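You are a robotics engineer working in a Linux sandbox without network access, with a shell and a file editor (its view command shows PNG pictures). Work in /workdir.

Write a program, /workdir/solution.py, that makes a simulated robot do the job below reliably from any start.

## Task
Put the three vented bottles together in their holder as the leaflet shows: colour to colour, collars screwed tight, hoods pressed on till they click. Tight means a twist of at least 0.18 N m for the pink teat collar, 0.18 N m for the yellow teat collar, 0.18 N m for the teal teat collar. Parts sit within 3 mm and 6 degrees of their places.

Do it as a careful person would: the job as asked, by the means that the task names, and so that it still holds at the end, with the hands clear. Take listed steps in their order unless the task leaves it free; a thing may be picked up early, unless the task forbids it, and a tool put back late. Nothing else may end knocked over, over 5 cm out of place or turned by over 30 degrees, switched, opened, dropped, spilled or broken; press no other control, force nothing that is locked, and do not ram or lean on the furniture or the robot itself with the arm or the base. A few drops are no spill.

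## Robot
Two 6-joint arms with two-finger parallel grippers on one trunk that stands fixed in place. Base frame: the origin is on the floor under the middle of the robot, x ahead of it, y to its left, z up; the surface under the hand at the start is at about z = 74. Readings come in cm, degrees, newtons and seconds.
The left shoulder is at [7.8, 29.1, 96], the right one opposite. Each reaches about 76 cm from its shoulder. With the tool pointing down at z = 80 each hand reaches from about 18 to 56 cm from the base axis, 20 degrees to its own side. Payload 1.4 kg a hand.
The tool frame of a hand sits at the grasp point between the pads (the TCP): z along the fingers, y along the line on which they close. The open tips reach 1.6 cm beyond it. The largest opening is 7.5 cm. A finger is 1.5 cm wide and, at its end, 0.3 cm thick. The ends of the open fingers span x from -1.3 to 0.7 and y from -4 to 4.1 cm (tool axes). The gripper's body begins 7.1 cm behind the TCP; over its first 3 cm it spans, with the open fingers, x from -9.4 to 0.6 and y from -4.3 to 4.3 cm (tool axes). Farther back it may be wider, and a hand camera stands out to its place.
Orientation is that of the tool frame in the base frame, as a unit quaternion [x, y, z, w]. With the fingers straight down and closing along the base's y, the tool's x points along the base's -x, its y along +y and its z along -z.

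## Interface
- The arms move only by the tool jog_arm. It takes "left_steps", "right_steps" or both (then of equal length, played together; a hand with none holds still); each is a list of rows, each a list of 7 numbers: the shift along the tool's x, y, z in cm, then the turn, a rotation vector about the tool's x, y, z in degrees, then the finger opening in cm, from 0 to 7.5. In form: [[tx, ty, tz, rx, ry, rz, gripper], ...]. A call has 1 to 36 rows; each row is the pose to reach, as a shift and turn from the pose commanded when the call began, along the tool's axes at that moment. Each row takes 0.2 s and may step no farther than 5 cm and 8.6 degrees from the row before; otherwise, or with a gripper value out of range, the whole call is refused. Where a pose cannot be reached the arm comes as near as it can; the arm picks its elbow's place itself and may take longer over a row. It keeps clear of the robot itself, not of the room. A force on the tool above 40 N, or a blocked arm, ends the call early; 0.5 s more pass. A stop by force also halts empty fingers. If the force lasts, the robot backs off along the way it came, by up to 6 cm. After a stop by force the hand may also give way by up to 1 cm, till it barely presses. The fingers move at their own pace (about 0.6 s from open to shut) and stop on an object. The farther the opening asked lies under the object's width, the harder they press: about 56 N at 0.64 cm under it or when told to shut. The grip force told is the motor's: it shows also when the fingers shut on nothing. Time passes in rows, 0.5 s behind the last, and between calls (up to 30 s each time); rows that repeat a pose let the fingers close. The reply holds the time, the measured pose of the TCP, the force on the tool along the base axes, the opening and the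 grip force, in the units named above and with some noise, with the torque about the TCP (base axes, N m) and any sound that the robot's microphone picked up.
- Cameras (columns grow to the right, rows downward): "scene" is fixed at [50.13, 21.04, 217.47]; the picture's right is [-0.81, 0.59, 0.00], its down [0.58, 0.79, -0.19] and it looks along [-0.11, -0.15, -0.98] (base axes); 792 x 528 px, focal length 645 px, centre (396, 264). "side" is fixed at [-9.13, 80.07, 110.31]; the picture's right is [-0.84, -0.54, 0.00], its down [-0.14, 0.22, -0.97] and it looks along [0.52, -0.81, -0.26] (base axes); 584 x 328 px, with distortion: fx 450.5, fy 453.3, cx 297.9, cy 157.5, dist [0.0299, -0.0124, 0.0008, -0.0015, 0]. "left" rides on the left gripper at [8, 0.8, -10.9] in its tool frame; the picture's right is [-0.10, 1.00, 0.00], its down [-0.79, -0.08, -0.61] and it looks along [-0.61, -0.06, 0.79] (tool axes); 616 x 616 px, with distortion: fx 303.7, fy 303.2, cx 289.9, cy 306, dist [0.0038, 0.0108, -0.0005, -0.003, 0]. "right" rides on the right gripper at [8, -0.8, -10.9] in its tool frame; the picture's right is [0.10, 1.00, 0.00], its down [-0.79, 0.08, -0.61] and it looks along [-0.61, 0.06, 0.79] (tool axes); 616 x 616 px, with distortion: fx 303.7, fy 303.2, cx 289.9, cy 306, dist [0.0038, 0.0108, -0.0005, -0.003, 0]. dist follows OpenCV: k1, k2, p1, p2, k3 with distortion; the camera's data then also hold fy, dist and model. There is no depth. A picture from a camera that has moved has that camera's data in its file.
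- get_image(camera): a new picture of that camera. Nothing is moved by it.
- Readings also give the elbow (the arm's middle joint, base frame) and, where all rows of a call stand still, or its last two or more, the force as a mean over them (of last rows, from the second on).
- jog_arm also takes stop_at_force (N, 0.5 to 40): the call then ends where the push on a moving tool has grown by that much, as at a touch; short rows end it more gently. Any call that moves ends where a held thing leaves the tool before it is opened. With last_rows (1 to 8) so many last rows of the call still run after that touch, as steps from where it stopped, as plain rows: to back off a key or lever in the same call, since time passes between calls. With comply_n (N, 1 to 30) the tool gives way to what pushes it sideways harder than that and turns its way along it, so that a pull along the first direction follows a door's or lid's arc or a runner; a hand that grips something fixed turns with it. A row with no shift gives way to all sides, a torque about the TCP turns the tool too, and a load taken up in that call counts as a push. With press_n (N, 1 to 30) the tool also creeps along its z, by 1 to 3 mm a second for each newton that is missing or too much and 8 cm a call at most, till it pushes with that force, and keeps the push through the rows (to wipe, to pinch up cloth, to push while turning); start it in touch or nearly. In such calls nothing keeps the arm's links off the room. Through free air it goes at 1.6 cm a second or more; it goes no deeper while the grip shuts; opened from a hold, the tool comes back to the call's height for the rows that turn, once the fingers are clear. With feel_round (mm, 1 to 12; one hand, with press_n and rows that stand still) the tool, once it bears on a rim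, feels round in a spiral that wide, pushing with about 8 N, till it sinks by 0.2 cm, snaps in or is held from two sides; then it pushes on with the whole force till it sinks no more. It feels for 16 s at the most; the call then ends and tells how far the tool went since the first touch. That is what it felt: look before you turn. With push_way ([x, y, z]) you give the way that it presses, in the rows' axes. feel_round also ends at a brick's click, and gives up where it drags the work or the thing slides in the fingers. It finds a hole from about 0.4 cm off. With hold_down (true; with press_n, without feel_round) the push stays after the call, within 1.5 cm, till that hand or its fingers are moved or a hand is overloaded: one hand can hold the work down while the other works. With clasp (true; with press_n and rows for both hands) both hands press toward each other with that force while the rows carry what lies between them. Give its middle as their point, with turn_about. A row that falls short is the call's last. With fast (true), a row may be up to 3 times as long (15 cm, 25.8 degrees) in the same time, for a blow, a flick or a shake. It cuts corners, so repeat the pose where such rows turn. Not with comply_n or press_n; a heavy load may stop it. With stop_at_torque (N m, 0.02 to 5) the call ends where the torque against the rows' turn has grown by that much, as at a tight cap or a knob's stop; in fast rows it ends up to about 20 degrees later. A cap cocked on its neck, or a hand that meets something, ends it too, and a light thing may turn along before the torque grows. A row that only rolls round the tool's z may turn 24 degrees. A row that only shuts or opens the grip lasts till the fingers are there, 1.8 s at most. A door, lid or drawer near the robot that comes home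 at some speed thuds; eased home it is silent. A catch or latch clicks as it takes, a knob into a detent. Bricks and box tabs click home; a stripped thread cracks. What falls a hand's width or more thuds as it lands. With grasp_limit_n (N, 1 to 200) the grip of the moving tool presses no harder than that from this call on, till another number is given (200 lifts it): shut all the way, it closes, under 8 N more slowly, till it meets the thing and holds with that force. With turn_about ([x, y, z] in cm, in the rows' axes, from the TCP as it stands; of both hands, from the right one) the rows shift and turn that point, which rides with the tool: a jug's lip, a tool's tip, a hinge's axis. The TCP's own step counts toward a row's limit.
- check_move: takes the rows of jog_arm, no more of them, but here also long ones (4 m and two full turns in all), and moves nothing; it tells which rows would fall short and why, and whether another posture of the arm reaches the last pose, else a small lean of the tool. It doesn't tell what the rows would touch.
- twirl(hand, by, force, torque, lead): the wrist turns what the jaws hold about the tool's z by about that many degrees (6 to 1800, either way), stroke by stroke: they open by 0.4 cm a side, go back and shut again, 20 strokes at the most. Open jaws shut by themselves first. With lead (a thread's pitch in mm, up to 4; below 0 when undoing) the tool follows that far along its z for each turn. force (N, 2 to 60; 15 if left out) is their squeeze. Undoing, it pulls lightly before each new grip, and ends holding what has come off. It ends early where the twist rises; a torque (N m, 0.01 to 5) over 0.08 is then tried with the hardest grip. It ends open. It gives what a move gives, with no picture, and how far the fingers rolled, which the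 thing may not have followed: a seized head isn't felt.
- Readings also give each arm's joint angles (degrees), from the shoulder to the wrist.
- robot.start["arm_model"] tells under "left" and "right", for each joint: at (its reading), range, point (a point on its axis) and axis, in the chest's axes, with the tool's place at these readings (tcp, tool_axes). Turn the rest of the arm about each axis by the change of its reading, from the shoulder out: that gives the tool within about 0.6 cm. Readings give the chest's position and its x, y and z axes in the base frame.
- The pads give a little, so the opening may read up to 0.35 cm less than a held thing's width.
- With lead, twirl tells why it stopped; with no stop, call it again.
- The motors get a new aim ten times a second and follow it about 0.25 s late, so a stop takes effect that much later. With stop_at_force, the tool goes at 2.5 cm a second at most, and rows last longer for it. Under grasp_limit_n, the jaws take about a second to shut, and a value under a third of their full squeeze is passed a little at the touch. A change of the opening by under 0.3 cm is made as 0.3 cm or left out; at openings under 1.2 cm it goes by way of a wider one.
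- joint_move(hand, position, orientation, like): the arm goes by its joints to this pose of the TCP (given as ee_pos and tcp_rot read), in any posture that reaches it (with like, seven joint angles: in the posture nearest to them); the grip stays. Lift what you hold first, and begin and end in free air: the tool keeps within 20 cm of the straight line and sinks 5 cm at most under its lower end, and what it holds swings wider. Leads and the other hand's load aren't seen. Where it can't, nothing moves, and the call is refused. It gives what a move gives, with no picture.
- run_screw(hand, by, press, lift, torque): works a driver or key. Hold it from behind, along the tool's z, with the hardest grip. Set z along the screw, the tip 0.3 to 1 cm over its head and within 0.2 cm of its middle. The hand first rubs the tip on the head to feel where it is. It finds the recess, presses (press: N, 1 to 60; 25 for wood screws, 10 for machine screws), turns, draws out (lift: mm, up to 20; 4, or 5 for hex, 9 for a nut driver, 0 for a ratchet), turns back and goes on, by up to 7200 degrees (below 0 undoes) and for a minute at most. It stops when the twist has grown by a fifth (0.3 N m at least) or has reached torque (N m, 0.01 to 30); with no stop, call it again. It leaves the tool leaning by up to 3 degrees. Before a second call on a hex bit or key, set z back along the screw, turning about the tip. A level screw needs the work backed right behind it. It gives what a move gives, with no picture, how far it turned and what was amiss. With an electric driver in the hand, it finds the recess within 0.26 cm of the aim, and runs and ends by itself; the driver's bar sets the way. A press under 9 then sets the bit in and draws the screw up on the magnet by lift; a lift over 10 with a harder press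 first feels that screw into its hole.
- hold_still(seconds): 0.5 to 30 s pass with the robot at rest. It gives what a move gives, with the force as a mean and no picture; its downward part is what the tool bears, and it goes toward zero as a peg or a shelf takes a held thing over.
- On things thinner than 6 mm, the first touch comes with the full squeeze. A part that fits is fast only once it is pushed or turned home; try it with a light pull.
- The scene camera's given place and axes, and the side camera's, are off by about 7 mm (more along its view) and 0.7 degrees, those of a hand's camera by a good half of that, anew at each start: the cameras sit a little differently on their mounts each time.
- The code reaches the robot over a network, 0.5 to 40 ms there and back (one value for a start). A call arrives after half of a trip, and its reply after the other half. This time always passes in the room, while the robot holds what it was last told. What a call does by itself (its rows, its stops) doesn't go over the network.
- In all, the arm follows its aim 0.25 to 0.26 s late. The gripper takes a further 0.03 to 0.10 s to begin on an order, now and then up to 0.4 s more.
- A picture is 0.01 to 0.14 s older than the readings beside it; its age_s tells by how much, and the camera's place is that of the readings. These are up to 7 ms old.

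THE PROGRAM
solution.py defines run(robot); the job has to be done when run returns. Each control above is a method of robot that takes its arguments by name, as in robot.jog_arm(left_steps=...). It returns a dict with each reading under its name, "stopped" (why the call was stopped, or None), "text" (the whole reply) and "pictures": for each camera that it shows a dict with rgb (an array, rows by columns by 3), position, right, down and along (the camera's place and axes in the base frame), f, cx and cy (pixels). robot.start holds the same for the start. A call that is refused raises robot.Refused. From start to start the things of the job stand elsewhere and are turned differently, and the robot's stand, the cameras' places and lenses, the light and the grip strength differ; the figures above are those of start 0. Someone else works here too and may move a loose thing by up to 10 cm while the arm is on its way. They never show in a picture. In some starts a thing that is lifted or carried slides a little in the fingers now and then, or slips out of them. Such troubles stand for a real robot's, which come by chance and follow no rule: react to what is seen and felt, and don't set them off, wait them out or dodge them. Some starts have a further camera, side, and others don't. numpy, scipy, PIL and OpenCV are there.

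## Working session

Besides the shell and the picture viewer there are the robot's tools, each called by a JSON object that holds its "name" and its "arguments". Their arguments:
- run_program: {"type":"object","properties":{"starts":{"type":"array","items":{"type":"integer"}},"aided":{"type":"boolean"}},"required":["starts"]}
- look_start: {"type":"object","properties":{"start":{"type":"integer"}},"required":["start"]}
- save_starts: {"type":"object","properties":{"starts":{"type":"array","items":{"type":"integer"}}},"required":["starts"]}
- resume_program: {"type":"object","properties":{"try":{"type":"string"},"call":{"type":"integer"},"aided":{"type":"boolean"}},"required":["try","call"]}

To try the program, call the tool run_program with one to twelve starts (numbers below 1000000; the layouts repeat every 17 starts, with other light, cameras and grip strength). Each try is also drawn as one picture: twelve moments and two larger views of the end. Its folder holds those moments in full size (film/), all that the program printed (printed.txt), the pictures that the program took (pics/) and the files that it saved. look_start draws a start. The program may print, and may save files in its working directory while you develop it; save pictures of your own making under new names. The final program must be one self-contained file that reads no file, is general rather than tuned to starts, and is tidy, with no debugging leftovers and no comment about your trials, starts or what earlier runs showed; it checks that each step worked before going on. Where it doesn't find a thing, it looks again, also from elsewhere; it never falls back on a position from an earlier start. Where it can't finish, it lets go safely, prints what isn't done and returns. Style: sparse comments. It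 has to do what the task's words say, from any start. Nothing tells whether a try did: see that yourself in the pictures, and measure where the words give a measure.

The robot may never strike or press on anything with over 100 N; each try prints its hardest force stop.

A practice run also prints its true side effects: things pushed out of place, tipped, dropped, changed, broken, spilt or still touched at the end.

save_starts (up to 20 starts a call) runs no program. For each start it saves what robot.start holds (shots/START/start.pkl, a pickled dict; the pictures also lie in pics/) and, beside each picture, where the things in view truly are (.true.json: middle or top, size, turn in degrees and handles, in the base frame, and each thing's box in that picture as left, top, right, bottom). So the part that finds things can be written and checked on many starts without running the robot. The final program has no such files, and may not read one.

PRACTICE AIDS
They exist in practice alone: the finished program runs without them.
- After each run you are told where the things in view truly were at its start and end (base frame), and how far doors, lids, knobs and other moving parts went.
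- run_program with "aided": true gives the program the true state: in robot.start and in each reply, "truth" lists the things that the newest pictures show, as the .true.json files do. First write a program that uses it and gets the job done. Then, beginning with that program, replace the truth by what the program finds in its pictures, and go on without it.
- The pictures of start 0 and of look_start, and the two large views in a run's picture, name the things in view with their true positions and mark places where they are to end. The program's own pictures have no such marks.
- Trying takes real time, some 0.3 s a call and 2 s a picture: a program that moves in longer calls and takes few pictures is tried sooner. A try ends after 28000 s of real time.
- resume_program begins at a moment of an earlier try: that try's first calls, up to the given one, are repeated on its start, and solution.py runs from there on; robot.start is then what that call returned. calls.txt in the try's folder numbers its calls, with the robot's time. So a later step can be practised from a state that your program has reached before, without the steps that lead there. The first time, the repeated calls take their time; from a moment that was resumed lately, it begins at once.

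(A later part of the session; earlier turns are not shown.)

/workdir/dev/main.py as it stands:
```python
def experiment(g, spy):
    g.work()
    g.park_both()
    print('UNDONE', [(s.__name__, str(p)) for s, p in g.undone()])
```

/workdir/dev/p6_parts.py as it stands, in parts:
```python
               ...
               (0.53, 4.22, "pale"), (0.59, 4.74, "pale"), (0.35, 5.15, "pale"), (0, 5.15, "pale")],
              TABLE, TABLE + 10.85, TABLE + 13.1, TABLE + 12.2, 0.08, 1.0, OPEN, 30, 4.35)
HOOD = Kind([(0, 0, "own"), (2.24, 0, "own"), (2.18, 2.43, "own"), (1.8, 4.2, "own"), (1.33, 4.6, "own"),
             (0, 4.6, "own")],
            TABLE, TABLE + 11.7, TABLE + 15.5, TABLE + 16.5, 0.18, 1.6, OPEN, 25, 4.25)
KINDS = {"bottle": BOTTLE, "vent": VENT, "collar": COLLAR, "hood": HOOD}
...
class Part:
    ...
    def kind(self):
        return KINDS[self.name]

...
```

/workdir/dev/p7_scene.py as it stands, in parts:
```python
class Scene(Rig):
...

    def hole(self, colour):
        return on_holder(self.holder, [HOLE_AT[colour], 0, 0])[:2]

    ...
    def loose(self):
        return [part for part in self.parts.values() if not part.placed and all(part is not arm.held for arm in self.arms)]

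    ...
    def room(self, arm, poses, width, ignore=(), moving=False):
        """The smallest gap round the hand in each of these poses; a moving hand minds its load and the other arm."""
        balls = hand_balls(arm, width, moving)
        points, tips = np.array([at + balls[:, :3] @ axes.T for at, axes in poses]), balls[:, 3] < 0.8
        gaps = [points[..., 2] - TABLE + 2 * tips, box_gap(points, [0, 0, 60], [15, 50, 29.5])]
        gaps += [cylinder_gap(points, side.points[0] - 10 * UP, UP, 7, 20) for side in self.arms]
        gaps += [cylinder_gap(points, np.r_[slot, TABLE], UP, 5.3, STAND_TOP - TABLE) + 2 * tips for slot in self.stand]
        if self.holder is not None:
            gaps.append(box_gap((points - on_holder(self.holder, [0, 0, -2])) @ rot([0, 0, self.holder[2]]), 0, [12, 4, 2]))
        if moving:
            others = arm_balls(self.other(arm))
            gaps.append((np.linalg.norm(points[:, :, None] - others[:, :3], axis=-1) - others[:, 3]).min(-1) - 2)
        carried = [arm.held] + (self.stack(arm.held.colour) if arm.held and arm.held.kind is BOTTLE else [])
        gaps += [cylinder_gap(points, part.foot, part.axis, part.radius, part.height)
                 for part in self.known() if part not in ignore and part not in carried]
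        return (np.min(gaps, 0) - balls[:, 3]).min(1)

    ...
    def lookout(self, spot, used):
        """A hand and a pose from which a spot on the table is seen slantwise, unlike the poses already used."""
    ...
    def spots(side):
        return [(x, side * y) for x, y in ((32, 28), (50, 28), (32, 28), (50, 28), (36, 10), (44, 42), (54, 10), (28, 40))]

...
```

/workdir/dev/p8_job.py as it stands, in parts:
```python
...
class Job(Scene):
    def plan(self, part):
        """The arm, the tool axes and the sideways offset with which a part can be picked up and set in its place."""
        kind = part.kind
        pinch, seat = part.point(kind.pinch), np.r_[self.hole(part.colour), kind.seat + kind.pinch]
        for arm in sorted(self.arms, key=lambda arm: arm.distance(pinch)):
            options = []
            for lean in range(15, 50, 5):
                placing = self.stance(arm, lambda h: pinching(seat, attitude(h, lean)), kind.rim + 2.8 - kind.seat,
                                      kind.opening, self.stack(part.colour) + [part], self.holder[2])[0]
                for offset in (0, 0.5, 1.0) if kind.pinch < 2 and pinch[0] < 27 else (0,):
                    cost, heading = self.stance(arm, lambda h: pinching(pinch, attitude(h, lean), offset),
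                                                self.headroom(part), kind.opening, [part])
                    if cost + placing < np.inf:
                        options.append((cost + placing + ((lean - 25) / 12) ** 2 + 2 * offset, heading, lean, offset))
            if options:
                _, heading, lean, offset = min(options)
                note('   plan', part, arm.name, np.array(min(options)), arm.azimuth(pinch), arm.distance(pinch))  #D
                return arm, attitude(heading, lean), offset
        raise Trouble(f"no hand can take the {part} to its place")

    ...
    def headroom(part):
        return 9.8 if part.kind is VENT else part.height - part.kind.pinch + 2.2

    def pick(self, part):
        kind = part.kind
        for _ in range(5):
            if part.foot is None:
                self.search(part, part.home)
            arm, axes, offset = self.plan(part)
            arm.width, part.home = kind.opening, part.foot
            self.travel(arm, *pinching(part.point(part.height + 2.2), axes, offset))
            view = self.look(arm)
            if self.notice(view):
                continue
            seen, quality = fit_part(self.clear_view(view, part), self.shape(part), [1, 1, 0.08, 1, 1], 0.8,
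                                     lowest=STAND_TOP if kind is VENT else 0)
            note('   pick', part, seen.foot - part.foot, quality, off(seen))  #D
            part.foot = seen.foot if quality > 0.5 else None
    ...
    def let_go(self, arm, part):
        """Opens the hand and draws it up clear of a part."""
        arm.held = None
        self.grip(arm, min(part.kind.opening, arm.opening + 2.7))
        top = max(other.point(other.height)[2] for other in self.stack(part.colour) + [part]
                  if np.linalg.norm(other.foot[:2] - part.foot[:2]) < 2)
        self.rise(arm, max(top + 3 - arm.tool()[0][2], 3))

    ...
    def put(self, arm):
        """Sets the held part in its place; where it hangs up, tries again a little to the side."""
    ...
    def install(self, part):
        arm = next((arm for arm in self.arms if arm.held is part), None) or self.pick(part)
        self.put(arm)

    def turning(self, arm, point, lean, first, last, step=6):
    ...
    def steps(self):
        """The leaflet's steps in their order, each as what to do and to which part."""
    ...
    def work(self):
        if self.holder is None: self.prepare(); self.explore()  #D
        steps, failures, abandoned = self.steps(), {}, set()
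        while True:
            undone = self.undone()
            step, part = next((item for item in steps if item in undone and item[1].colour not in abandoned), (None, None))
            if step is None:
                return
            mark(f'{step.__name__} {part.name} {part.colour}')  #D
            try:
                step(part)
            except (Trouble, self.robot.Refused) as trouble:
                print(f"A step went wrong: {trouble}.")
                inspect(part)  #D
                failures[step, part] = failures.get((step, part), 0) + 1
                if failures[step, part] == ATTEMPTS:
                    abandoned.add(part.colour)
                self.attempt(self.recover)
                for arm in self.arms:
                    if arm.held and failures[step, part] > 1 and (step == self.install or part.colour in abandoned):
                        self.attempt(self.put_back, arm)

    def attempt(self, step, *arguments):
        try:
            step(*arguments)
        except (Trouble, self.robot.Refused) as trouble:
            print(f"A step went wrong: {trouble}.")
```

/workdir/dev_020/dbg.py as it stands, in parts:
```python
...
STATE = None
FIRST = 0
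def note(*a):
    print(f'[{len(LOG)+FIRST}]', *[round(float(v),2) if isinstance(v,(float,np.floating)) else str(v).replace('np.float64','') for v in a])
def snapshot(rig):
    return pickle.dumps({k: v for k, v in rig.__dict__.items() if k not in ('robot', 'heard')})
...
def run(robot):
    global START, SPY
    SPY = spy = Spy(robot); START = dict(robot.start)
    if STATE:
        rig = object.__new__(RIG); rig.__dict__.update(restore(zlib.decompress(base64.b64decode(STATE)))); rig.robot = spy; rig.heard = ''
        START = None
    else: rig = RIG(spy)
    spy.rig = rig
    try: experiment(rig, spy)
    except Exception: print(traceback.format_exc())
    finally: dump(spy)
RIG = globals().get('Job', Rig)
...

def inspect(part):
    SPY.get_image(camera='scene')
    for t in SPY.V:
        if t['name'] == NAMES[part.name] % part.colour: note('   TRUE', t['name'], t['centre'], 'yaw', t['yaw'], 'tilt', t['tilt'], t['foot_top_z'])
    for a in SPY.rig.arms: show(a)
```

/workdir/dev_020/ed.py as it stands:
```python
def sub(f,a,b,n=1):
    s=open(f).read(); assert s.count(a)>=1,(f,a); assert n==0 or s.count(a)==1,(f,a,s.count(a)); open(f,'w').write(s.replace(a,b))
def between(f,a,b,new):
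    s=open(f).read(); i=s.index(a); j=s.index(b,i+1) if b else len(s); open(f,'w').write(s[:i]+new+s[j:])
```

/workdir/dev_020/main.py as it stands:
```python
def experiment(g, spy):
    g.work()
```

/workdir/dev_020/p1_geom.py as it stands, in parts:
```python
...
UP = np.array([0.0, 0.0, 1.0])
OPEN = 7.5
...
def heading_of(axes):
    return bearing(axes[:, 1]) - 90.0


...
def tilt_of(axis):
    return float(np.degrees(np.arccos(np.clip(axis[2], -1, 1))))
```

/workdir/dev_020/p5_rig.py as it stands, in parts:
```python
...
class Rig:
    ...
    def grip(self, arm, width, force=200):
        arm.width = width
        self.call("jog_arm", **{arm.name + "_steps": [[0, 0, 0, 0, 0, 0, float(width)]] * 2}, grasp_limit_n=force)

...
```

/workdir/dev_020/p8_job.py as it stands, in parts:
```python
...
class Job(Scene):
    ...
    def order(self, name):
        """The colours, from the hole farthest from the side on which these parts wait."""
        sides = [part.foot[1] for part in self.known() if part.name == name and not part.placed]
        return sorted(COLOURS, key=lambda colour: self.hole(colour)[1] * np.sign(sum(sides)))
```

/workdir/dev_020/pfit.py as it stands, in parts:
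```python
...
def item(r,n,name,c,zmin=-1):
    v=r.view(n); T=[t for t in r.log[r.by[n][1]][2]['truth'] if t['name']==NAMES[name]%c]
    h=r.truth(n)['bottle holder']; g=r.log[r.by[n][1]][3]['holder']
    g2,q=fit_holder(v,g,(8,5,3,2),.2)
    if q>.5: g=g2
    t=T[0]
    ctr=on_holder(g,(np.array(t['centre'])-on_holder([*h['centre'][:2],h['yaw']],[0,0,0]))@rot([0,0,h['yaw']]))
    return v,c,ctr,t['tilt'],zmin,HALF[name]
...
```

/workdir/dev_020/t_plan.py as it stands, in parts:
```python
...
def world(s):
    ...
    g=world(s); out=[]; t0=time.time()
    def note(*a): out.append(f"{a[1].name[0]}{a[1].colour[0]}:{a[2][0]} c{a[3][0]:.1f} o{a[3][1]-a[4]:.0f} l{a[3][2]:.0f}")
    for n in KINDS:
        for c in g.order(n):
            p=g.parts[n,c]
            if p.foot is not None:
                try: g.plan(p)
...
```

```bash
cd /workdir/dev; cat > t_e.py <<'E'
from ed import *
f='p6_parts.py'
sub(f,'1.0, OPEN, 30, 4.35)','1.0, 7.0, 30, 4.35)'); sub(f,'1.6, OPEN, 25, 4.25)','1.6, 7.0, 25, 4.25)')
f='p8_job.py'
sub(f,"self.grip(arm, min(part.kind.opening, arm.opening + 2.7))","self.grip(arm, min(max(part.kind.opening, arm.opening + 1.5), OPEN))")
sub(f,"self.headroom(part), kind.opening, [part])","self.headroom(part), min(kind.opening + offset, OPEN), [part])")
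sub(f,"arm.width, part.home = kind.opening, part.foot","arm.width, part.home = min(kind.opening + offset, OPEN), part.foot")
sub('t_plan.py','''l{a[3][2]:.0f}")''','''l{a[3][2]:.0f}"+(f' OFF{a[3][3]}' if a[3][3] else ''))''')
sub('t_plan.py','''    for n in KINDS:
        for c in g.order(n):
            p=g.parts[n,c]
''','''    for step,p in g.steps():
        if step==g.install:
''')
E
python3 t_e.py; python3 t_plan.py; cat > t_a.py <<'E'
exec(open('/workdir/dev/t_plan.py').read().split("if __name__")[0])
g=world(13); used=[]
for s in g.spots(1)+g.spots(-1)+[(24,32)]*3+[(22,-20)]*3:
    t=time.time(); a,p,ax=g.lookout(np.array(s,float),used); print(s,a.name,p,round(heading_of(ax)),round(tilt_of(-used[-1][1])),round(time.time()-t,2))
E
python3 t_a.py
```

```text
0 | 2s | bt:l c1.0 o50 l25 | by:l c1.7 o-40 l30 | bp:l c1.4 o-0 l30 | vt:l c1.0 o40 l30 | vy:l c0.8 o30 l30 | vp:l c0.0 o0 l25 | cp:r c13.0 o70 l35 OFF1.0 | cy:r c0.5 o0 l25 | ct:r c0.5 o20 l25 | hp:r c3.6 o30 l35 | hy:r c0.5 o-0 l25 | ht:r c0.4 o0 l25
1 | 3s | bt:l c1.1 o50 l25 | by:l c0.8 o-20 l25 | bp:l c1.4 o0 l20 | vt:l c1.5 o-40 l35 | vy:l c0.7 o-30 l30 | vp:l c0.0 o-0 l25 | cp:r c0.9 o-0 l35 | cy:r c0.3 o-10 l25 | ct:r c1.1 o40 l25 | hp:r c2.8 o0 l35 | hy:r c0.4 o0 l25 | ht:r c0.3 o0 l25
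2 | 3s | bt:l c0.5 o30 l25 | by:l c1.0 o-31 l25 | bp:l c0.4 o0 l30 | vt:l c1.1 o-40 l30 | vy:l c0.8 o-30 l30 | vp:l c0.1 o0 l25 | cp:r c0.9 o-10 l35 | cy:r c0.7 o21 l30 | ct:r c0.7 o0 l25 | hp:r c4.5 o40 l35 | hy:r c1.1 o-0 l30 | ht:r c0.5 o0 l30
3 | 1s | bt:l c0.6 o30 l20 | by:l c2.9 o-71 l35 | bp:l c0.7 o0 l25 | vt:l c1.0 o-40 l30 | vy:l c0.7 o-30 l30 | vp:l c0.0 o-0 l25 | cp:r c0.9 o40 l25 | cy:r c0.3 o0 l25 | ct:r c0.9 o31 l25 | hp:r c0.7 o0 l30 | hy:r c0.3 o-0 l25 | ht:r c0.2 o0 l25
4 | 3s | bt:l c0.9 o31 l30 | by:l c0.5 o-20 l25 | bp:l c0.4 o-0 l30 | vt:l c2.4 o30 l40 | vy:l c0.9 o30 l30 | vp:l c0.2 o0 l25 | cp:r c0.4 o-20 l25 | cy:r c1.0 o11 l30 | ct:r c1.3 o0 l30 | hp:r c2.0 o0 l35 | hy:r c2.2 o-0 l30 | ht:r c1.0 o0 l30
5 | 2s | bt:l c1.1 o50 l25 | by:l c1.2 o-41 l30 | bp:l c0.8 o0 l30 | vt:l c0.7 o-30 l30 | vy:l c0.6 o-30 l30 | vp:l c0.0 o-0 l25 | cp:r c2.6 o-60 l35 | cy:r c0.4 o10 l25 | ct:r c1.0 o40 l25 | hp:r c3.7 o70 l35 | hy:r c0.5 o0 l25 | ht:r c0.3 o0 l30
6 | 2s | bt:l c1.7 o50 l20 | by:l c2.1 o-40 l20 | bp:l c0.4 o-0 l25 | vt:l c1.8 o50 l30 | vy:l c1.4 o-40 l30 | vp:l c0.2 o0 l25 | cp:r c0.8 o30 l25 | cy:r c2.0 o40 l25 | ct:r c1.0 o0 l30 | hp:r c2.3 o0 l35 | hy:r c1.7 o-0 l25 | ht:r c0.9 o0 l25
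7 | 2s | bt:l c1.7 o60 l25 | by:l c0.5 o-20 l25 | bp:l c0.4 o0 l30 | vt:l c1.5 o-40 l30 | vy:l c1.0 o-30 l30 | vp:l c0.1 o0 l25 | cp:r c0.3 o0 l30 | cy:r c2.3 o31 l25 OFF0.5 | ct:r c0.8 o0 l30 | hp:r c3.1 o-20 l35 | hy:r c1.4 o-0 l30 | ht:r c0.6 o0 l30
8 | 2s | bt:l c0.2 o-10 l25 | by:l c0.4 o-0 l25 | bp:l c0.5 o-0 l25 | vt:l c1.5 o40 l35 | vy:l c0.8 o30 l30 | vp:l c0.1 o0 l25 | cp:r c0.5 o-20 l25 | cy:r c0.4 o11 l30 | ct:r c0.6 o10 l25 | hp:r c1.2 o-20 l25 | hy:r c0.5 o0 l25 | ht:r c0.3 o0 l25
9 | 2s | bt:l c0.7 o-30 l25 | by:l c1.0 o-40 l25 | bp:l c0.4 o0 l30 | vt:l c0.8 o30 l30 | vy:l c0.7 o30 l30 | vp:l c0.1 o0 l25 | cp:r c6.8 o-80 l35 | cy:r c0.7 o31 l30 | ct:r c5.9 o61 l30 OFF1.0 | hp:r c1.0 o-10 l30 | hy:r c0.7 o20 l25 | ht:r c0.3 o0 l25
10 | 1s | bt:l c0.3 o20 l25 | by:l c0.4 o-0 l25 | bp:l c0.5 o-0 l25 | vt:l c1.2 o40 l30 | vy:l c1.0 o40 l30 | vp:l c0.0 o0 l25 | cp:r c1.7 o60 l30 | cy:r c0.6 o21 l30 | ct:r c0.5 o0 l25 | hp:r c1.3 o-20 l30 | hy:r c0.6 o-0 l25 | ht:r c0.3 o0 l30
11 | 2s | bt:l c0.2 o20 l25 | by:l c0.5 o-0 l30 | bp:l c0.7 o0 l30 | vt:l c1.0 o-40 l30 | vy:l c0.8 o-30 l30 | vp:l c0.0 o-0 l25 | cp:r c0.4 o0 l25 | cy:r c0.5 o21 l25 | ct:r c6.3 o60 l20 OFF1.0 | hp:r c0.7 o0 l30 | hy:r c0.4 o-0 l25 | ht:r c0.3 o0 l30
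12 | 3s | bt:l c1.0 o-50 l25 | by:l c1.3 o-30 l25 | bp:l c1.2 o0 l30 | vt:l c1.2 o40 l30 | vy:l c0.9 o30 l30 | vp:l c0.2 o0 l30 | cp:r c2.0 o-50 l35 | cy:r c1.3 o-50 l25 | ct:r c0.3 o0 l25 | hp:r c1.8 o0 l35 | hy:r c0.5 o-0 l25 | ht:r c0.3 o0 l25
13 | 3s | bt:l c1.5 o60 l25 | by:l c0.8 o-0 l30 | bp:l c1.2 o0 l30 | vt:l c1.1 o-20 l30 | vy:l c1.2 o-30 l35 | vp:l c0.8 o-0 l35 | cp:r c2.1 o-50 l35 | cy:r c0.5 o21 l25 | ct:r c1.4 o-50 l30 | hp:r c2.2 o0 l35 | hy:r c0.4 o-0 l25 | ht:r c0.2 o0 l25
14 | 2s | bt:l c0.9 o30 l25 | by:l c0.7 o-0 l30 | bp:l c1.0 o0 l30 | vt:l c0.4 o20 l25 | vy:l c0.4 o20 l30 | vp:l c0.6 o0 l30 | cp:r c2.5 o70 l30 | cy:r c0.5 o-20 l25 | ct:r c2.2 o60 l25 | hp:r c0.9 o0 l30 | hy:r c0.4 o-0 l25 | ht:r c0.3 o0 l25
15 | 2s | bt:l c2.0 o-60 l30 | by:l c0.4 o-0 l25 | bp:l c0.4 o-10 l25 | vt:l c2.6 o40 l35 | vy:l c1.2 o40 l30 | vp:l c0.3 o0 l25 | cp:r c0.2 o-20 l25 | cy:r c2.0 o50 l25 | ct:r c1.2 o10 l30 | hp:r c1.0 o0 l25 | hy:r c1.2 o-0 l25 | ht:r c0.9 o0 l30
16 | 1s | bt:l c0.1 o0 l25 | by:l c0.6 o-10 l25 | bp:l c0.5 o-0 l30 | vt:l c1.1 o40 l30 | vy:l c0.8 o30 l30 | vp:l c0.0 o0 l25 | cp:r c0.1 o-0 l25 | cy:r c0.9 o31 l25 | ct:r c0.4 o0 l30 | hp:r c0.5 o0 l25 | hy:r c0.7 o-30 l25 | ht:r c0.2 o0 l25
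(32, 28) left [ 27.  38. 101.] -39 35 0.01
(50, 28) left [ 39.  31. 101.] -28 36 0.01
(32, 28) left [ 27.  17. 101.] 28 35 0.02
(50, 28) left [ 39.  17. 101.] 38 41 0.03
(36, 10) left [ 27.  17. 101.] -32 36 0.02
(44, 42) left [ 33.  38. 101.] 16 36 0.01
(54, 10) left [ 45.  17. 101.] -48 36 0.02
(28, 40) left [ 27.  31. 101.] 63 32 0.02
(32, -28) right [ 27. -38. 101.] 39 35 0.02
(50, -28) right [ 39. -31. 101.] 28 36 0.02
(32, -28) right [ 27. -17. 101.] -28 35 0.02
(50, -28) right [ 39. -17. 101.] -39 41 0.03
(36, -10) right [ 27. -17. 101.] 32 36 0.03
(44, -42) right [ 33. -38. 101.] -17 36 0.02
(54, -10) right [ 45. -17. 101.] 48 36 0.02
(28, -40) right [ 27. -31. 101.] -63 32 0.02
(24, 32) left [ 27.  24. 101.] 44 27 0.02
(24, 32) left [ 27.  38. 101.] -39 25 0.02
(24, 32) left [ 27.  24. 101.] 44 27 0.03
(22, -20) right [ 27. -31. 101.] 57 34 0.02
(22, -20) left [ 27.  -4. 101.] -88 42 0.02
(22, -20) right [ 27. -24. 101.] 76 26 0.03
```

```bash
cd /workdir/dev; cat > t_e.py <<'E'
from ed import *
sub('p7_scene.py','UP, UP, 7, 20)','UP, UP, 6, 20)')
sub('p8_job.py','''                self.attempt(self.recover)
''','''                steps.sort(key=lambda item: (list(KINDS).index(item[1].name), item[1] is part and not self.holding(part)))
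                self.attempt(self.recover)
''')
sub('p8_job.py','''        arm = next((arm for arm in self.arms if arm.held is part), None) or self.pick(part)
        self.put(arm)
''','''        self.put(self.holding(part) or self.pick(part))
''')
sub('p7_scene.py','''    def hole(self''','''    def holding(self, part):
        return next((arm for arm in self.arms if arm.held is part), None)

    def hole(self''')
sub('p7_scene.py',"not part.placed and all(part is not arm.held for arm in self.arms)]","not part.placed and not self.holding(part)]")
sub('dbg.py',"for v in a])\n","for v in a], file=NOTES, flush=True)\n")
sub('dbg.py',"FIRST = 0\n","FIRST = 0\nNOTES = None\n")
sub('dbg.py',"    global START, SPY\n","    global START, SPY, NOTES\n    NOTES = open('notes.txt', 'w')\n")
sub('dbg.py',"def inspect(part):\n","def inspect(part):\n    note('TROUBLE', traceback.format_exc().splitlines()[-1])\n")
sub('dbg.py',"    try: experiment(rig, spy)\n    except Exception: print(traceback.format_exc())\n","    try: experiment(rig, spy)\n    except Exception: print(traceback.format_exc()[-700:]); note(traceback.format_exc())\n")
E
python3 t_e.py; ./mk.sh main.py
```

```text
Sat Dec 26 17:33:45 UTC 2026
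```

{"name": "run_program", "arguments": {"starts": [4,7,9,10,13], "aided": true}}

```text
start 4: the program ran to its end; ended at 1264 s after 660 calls; force stops 0; side effects: none; picture: runs/023_start4/film.png
truly, at the start (base frame, cm): bottle holder middle [46.0, 1.9, 75.8], turned -60.0 degrees; pink vented bottle middle [39.8, 20.4, 79.2], turned -75.0 degrees; vent tube middle [55.2, 36.4, 80.2], turned -105.0 degrees; yellow vented bottle middle [36.0, 28.1, 79.2], turned -82.0 degrees; vent tube middle [53.8, 31.1, 80.2], turned -105.0 degrees; teal vented bottle middle [28.3, 41.2, 79.2], turned -102.0 degrees; vent tube middle [52.3, 25.8, 80.2], turned -105.0 degrees; pink teat collar middle [31.4, -34.8, 76.6], turned 14.0 degrees; pink bottle hood middle [51.0, -18.3, 76.3], turned 9.0 degrees; yellow teat collar middle [29.1, -12.0, 76.6], turned -24.0 degrees; yellow bottle hood middle [52.4, -36.1, 76.3], turned -13.0 degrees; teal teat collar middle [36.0, -19.6, 76.6], turned 7.0 degrees; teal bottle hood middle [59.3, -21.5, 76.3], turned -23.0 degrees; drying stand middle [53.8, 31.1, 78.8], turned -105.0 degrees
truly, at the end (base frame, cm): bottle holder middle [45.9, 1.9, 75.8], turned -60.0 degrees; pink vented bottle middle [41.9, 8.9, 80.3], turned -103.0 degrees; vent tube middle [41.9, 8.8, 82.0], turned -138.0 degrees; yellow vented bottle middle [46.0, 2.0, 80.3], turned -109.0 degrees; vent tube middle [49.9, -5.1, 82.0], turned 137.0 degrees; teal vented bottle middle [49.9, -5.1, 80.3], turned 133.0 degrees; vent tube middle [46.0, 1.9, 82.0], turned -138.0 degrees; pink teat collar middle [41.9, 8.9, 86.9], turned -143.0 degrees; pink bottle hood middle [41.9, 8.9, 88.0], turned 83.0 degrees; yellow teat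 collar middle [46.0, 2.0, 86.9], turned 106.0 degrees; yellow bottle hood middle [46.0, 2.0, 88.0], turned 65.0 degrees; teal teat collar middle [49.9, -5.1, 86.9], turned 140.0 degrees; teal bottle hood middle [49.9, -5.1, 88.0], turned 38.0 degrees; drying stand middle [53.7, 31.2, 78.8], turned -105.0 degrees
A step went wrong: the teal place is not where it was.
solution.py:31: RuntimeWarning: invalid value encountered in divide
  return vector / np.linalg.norm(vector, axis=-1, keepdims=True)
UNDONE []

start 7: the program ran to its end; ended at 1408 s after 769 calls; force stops 0; side effects: none; picture: runs/023_start7/film.png
truly, at the start (base frame, cm): bottle holder middle [44.0, 5.1, 75.8], turned -68.0 degrees; pink vented bottle middle [36.2, 35.6, 79.2], turned -98.0 degrees; vent tube middle [49.3, 41.9, 80.2], turned -74.0 degrees; yellow vented bottle middle [30.0, 21.9, 79.2], turned -96.0 degrees; vent tube middle [50.8, 36.6, 80.2], turned -74.0 degrees; teal vented bottle middle [25.9, 33.0, 79.2], turned -56.0 degrees; vent tube middle [52.3, 31.3, 80.2], turned -74.0 degrees; pink teat collar middle [39.9, -25.9, 76.6], turned -5.0 degrees; pink bottle hood middle [54.6, -13.6, 76.3], turned -7.0 degrees; yellow teat collar middle [23.8, -14.3, 76.6], turned 18.0 degrees; yellow bottle hood middle [54.6, -35.2, 76.3], turned 22.0 degrees; teal teat collar middle [33.9, -15.0, 76.6], turned -29.0 degrees; teal bottle hood middle [55.1, -22.3, 76.3], turned 25.0 degrees; drying stand middle [50.8, 36.6, 78.8], turned -74.0 degrees
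truly, at the end (base frame, cm): bottle holder middle [43.9, 5.1, 75.8], turned -68.0 degrees; pink vented bottle middle [40.9, 12.5, 80.3], turned -169.0 degrees; vent tube middle [43.8, 5.2, 82.0], turned -109.0 degrees; yellow vented bottle middle [43.8, 5.2, 80.3], turned -126.0 degrees; vent tube middle [40.9, 12.5, 82.0], turned -141.0 degrees; teal vented bottle middle [47.0, -2.3, 80.3], turned 175.0 degrees; vent tube middle [47.1, -2.2, 82.0], turned -97.0 degrees; pink teat collar middle [40.9, 12.5, 86.9], turned 138.0 degrees; pink bottle hood middle [40.9, 12.5, 88.0], turned 75.0 degrees; yellow teat collar middle [43.8, 5.2, 86.9], turned 84.0 degrees; yellow bottle hood middle [43.8, 5.2, 88.0], turned 102.0 degrees; teal teat collar middle [47.0, -2.3, 86.9], turned 79.0 degrees; teal bottle hood middle [47.0, -2.3, 88.0], turned 79.0 degrees; drying stand middle [50.7, 36.6, 78.8], turned -74.0 degrees
A step went wrong: the yellow collar cannot be lined up.
A step went wrong: the right hand cannot reach [44.  4. 91.].
A step went wrong: the yellow collar cannot be lined up.
A step went wrong: the yellow collar cannot be lined up.
A step went wrong: the yellow collar cannot be brought to its place as it is held.
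solution.py:31: RuntimeWarning: invalid value encountered in divide
  return vector / np.linalg.norm(vector, axis=-1, keepdims=True)
UNDONE []

start 9: the program ran to its end; ended at 1053 s after 528 calls; force stops 0; side effects: none; picture: runs/023_start9/film.png
truly, at the start (base frame, cm): bottle holder middle [39.5, 4.2, 75.8], turned -81.0 degrees; pink vented bottle middle [37.9, 37.9, 79.2], turned -99.0 degrees; vent tube middle [53.9, 41.4, 80.2], turned -99.0 degrees; yellow vented bottle middle [40.5, 29.8, 79.2], turned -101.0 degrees; vent tube middle [53.0, 36.0, 80.2], turned -99.0 degrees; teal vented bottle middle [28.1, 25.1, 79.2], turned -75.0 degrees; vent tube middle [52.2, 30.5, 80.2], turned -99.0 degrees; pink teat collar middle [24.5, -27.8, 76.6], turned -7.0 degrees; pink bottle hood middle [42.4, -14.2, 76.3], turned -4.0 degrees; yellow teat collar middle [25.0, -13.4, 76.6], turned 2.0 degrees; yellow bottle hood middle [32.0, -29.1, 76.3], turned -26.0 degrees; teal teat collar middle [22.5, -21.1, 76.6], turned -3.0 degrees; teal bottle hood middle [50.7, -17.5, 76.3], turned 9.0 degrees; drying stand middle [53.0, 36.0, 78.8], turned -99.0 degrees
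truly, at the end (base frame, cm): bottle holder middle [39.5, 4.2, 75.8], turned -81.0 degrees; pink vented bottle middle [38.2, 12.2, 80.3], turned 173.0 degrees; vent tube middle [38.1, 12.2, 82.0], turned -176.0 degrees; yellow vented bottle middle [39.5, 4.4, 80.3], turned -153.0 degrees; vent tube middle [39.5, 4.3, 82.0], turned 148.0 degrees; teal vented bottle middle [40.9, -3.7, 80.3], turned -72.0 degrees; vent tube middle [41.0, -3.6, 82.0], turned -170.0 degrees; pink teat collar middle [38.2, 12.2, 86.9], turned 68.0 degrees; pink bottle hood middle [38.2, 12.2, 88.0], turned 35.0 degrees; yellow teat collar middle [39.5, 4.4, 86.9], turned 75.0 degrees; yellow bottle hood middle [39.5, 4.4, 88.0], turned 18.0 degrees; teal teat collar middle [40.9, -3.7, 86.9], turned 84.0 degrees; teal bottle hood middle [40.9, -3.7, 88.0], turned 50.0 degrees; drying stand middle [52.9, 36.1, 78.8], turned -99.0 degrees
solution.py:31: RuntimeWarning: invalid value encountered in divide
  return vector / np.linalg.norm(vector, axis=-1, keepdims=True)
UNDONE []

start 10: the program ran to its end; ended at 1120 s after 589 calls; force stops 0; side effects: none; picture: runs/023_start10/film.png
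truly, at the start (base frame, cm): bottle holder middle [41.1, 3.3, 75.8], turned -85.0 degrees; pink vented bottle middle [42.7, 29.6, 79.2], turned -110.0 degrees; vent tube middle [52.1, 38.6, 80.2], turned -91.0 degrees; yellow vented bottle middle [34.5, 23.6, 79.2], turned -122.0 degrees; vent tube middle [52.0, 33.1, 80.2], turned -91.0 degrees; teal vented bottle middle [30.4, 36.6, 79.2], turned -41.0 degrees; vent tube middle [52.0, 27.6, 80.2], turned -91.0 degrees; pink teat collar middle [25.2, -28.8, 76.6], turned 9.0 degrees; pink bottle hood middle [50.6, -11.8, 76.3], turned -2.0 degrees; yellow teat collar middle [27.6, -13.9, 76.6], turned -23.0 degrees; yellow bottle hood middle [44.7, -32.7, 76.3], turned 23.0 degrees; teal teat collar middle [37.0, -18.0, 76.6], turned -34.0 degrees; teal bottle hood middle [54.6, -24.0, 76.3], turned 19.0 degrees; drying stand middle [52.0, 33.1, 78.8], turned -91.0 degrees; leaflet middle [73.6, -5.5, 87.3], turned -76.0 degrees
truly, at the end (base frame, cm): bottle holder middle [41.1, 3.3, 75.8], turned -85.0 degrees; pink vented bottle middle [40.3, 11.3, 80.3], turned 177.0 degrees; vent tube middle [40.3, 11.2, 82.0], turned -165.0 degrees; yellow vented bottle middle [41.0, 3.3, 80.3], turned 159.0 degrees; vent tube middle [42.0, -4.6, 82.0], turned -76.0 degrees; teal vented bottle middle [41.9, -4.6, 80.3], turned -123.0 degrees; vent tube middle [41.0, 3.3, 82.0], turned -162.0 degrees; pink teat collar middle [40.3, 11.3, 86.9], turned 77.0 degrees; pink bottle hood middle [40.3, 11.3, 88.0], turned 55.0 degrees; yellow teat collar middle [41.0, 3.3, 86.9], turned 54.0 degrees; yellow bottle hood middle [41.0, 3.3, 88.0], turned 82.0 degrees; teal teat collar middle [41.9, -4.6, 86.9], turned 121.0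 degrees; teal bottle hood middle [41.9, -4.6, 88.0], turned 59.0 degrees; drying stand middle [51.9, 33.2, 78.8], turned -90.0 degrees
A step went wrong: the vent for the pink bottle was not gripped.
solution.py:31: RuntimeWarning: invalid value encountered in divide
  return vector / np.linalg.norm(vector, axis=-1, keepdims=True)
UNDONE []

start 13: the program ran to its end; ended at 1232 s after 634 calls; force stops 0; side effects: none; picture: runs/023_start13/film.png
truly, at the start (base frame, cm): bottle holder middle [41.8, 5.5, 75.8], turned -108.0 degrees; pink vented bottle middle [42.1, 35.9, 79.2], turned -151.0 degrees; vent tube middle [59.0, 37.0, 80.2], turned -73.0 degrees; yellow vented bottle middle [33.0, 24.1, 79.2], turned -80.0 degrees; vent tube middle [60.6, 31.7, 80.2], turned -73.0 degrees; teal vented bottle middle [26.0, 32.3, 79.2], turned -44.0 degrees; vent tube middle [62.2, 26.5, 80.2], turned -73.0 degrees; pink teat collar middle [29.5, -31.6, 76.6], turned 13.0 degrees; pink bottle hood middle [50.0, -17.6, 76.3], turned 13.0 degrees; yellow teat collar middle [27.9, -16.4, 76.6], turned 9.0 degrees; yellow bottle hood middle [44.6, -35.9, 76.3], turned 38.0 degrees; teal teat collar middle [38.3, -18.4, 76.6], turned -28.0 degrees; teal bottle hood middle [40.6, -26.0, 76.3], turned 4.0 degrees; drying stand middle [60.6, 31.7, 78.8], turned -73.0 degrees; leaflet middle [69.4, -6.8, 87.3], turned -76.0 degrees
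truly, at the end (base frame, cm): bottle holder middle [41.8, 5.5, 75.8], turned -108.0 degrees; pink vented bottle middle [44.2, 13.0, 80.3], turned 130.0 degrees; vent tube middle [44.3, 13.0, 82.0], turned -100.0 degrees; yellow vented bottle middle [41.7, 5.5, 80.3], turned 145.0 degrees; vent tube middle [41.7, 5.4, 82.0], turned 170.0 degrees; teal vented bottle middle [39.3, -2.3, 80.3], turned -171.0 degrees; vent tube middle [39.4, -2.3, 82.0], turned -149.0 degrees; pink teat collar middle [44.2, 13.0, 86.9], turned -137.0 degrees; pink bottle hood middle [44.2, 13.0, 88.0], turned 56.0 degrees; yellow teat collar middle [41.7, 5.5, 86.9], turned 42.0 degrees; yellow bottle hood middle [41.7, 5.5, 88.0], turned 82.0 degrees; teal teat collar middle [39.3, -2.3, 86.9], turned 14.0 degrees; teal bottle hood middle [39.3, -2.3, 88.0], turned 27.0 degrees; drying stand middle [60.3, 31.9, 78.8], turned -74.0 degrees
A step went wrong: the teal collar cannot be lined up.
solution.py:31: RuntimeWarning: invalid value encountered in divide
  return vector / np.linalg.norm(vector, axis=-1, keepdims=True)
UNDONE []
```

```bash
cd /workdir; ls; ls dev; wc -l dev/p*_*.py dev/main.py dev/dbg.py; cat dev/mk.sh; ls runs | tail -20
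```

```text
__pycache__
dev
dev_020
pics
runs
shots
solution.py
start0
view
dbg.py
ed.py
load.py
main.py
mk.sh
mont.py
mount.pkl
old
p1_geom.py
p2_view.py
p3_holder.py
p4_arm.py
p5_rig.py
p6_parts.py
p7_scene.py
p8_job.py
pfit.py
t_a.py
t_det.py
t_e.py
t_held.py
t_pf.py
t_plan.py
t_seat.py
t_show.py
   58 dev/p1_geom.py
  132 dev/p2_view.py
   78 dev/p3_holder.py
  202 dev/p4_arm.py
  159 dev/p5_rig.py
  279 dev/p6_parts.py
  345 dev/p7_scene.py
  347 dev/p8_job.py
    4 dev/main.py
  110 dev/dbg.py
 1714 total
#!/bin/sh
# mk.sh exp.py [run mark]
cd /workdir/dev; cat p[0-9]_*.py dbg.py $1 > ../solution.py
if [ -n "$2" ]; then python3 - "$2" "$3" >> ../solution.py <<'EOP'
import sys,glob,pickle,zlib,base64
d=glob.glob(f'/workdir/runs/{sys.argv[1]}*')[0]; n,s=pickle.load(open(d+'/log.pkl','rb'))['marks'][sys.argv[2]]
print(f"\nSTATE={base64.b64encode(zlib.compress(s)).decode()!r}\nFIRST={n}"); print('resume',d,'call',n,file=sys.stderr)
EOP
fi
python3 -m py_compile ../solution.py; date
019_start4
020_start1
020_start10
020_start11
020_start12
020_start13
020_start2
020_start4
020_start5
020_start6
020_start7
020_start8
020_start9
021_start0
022_start0
023_start10
023_start13
023_start4
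023_start7
023_start9
```

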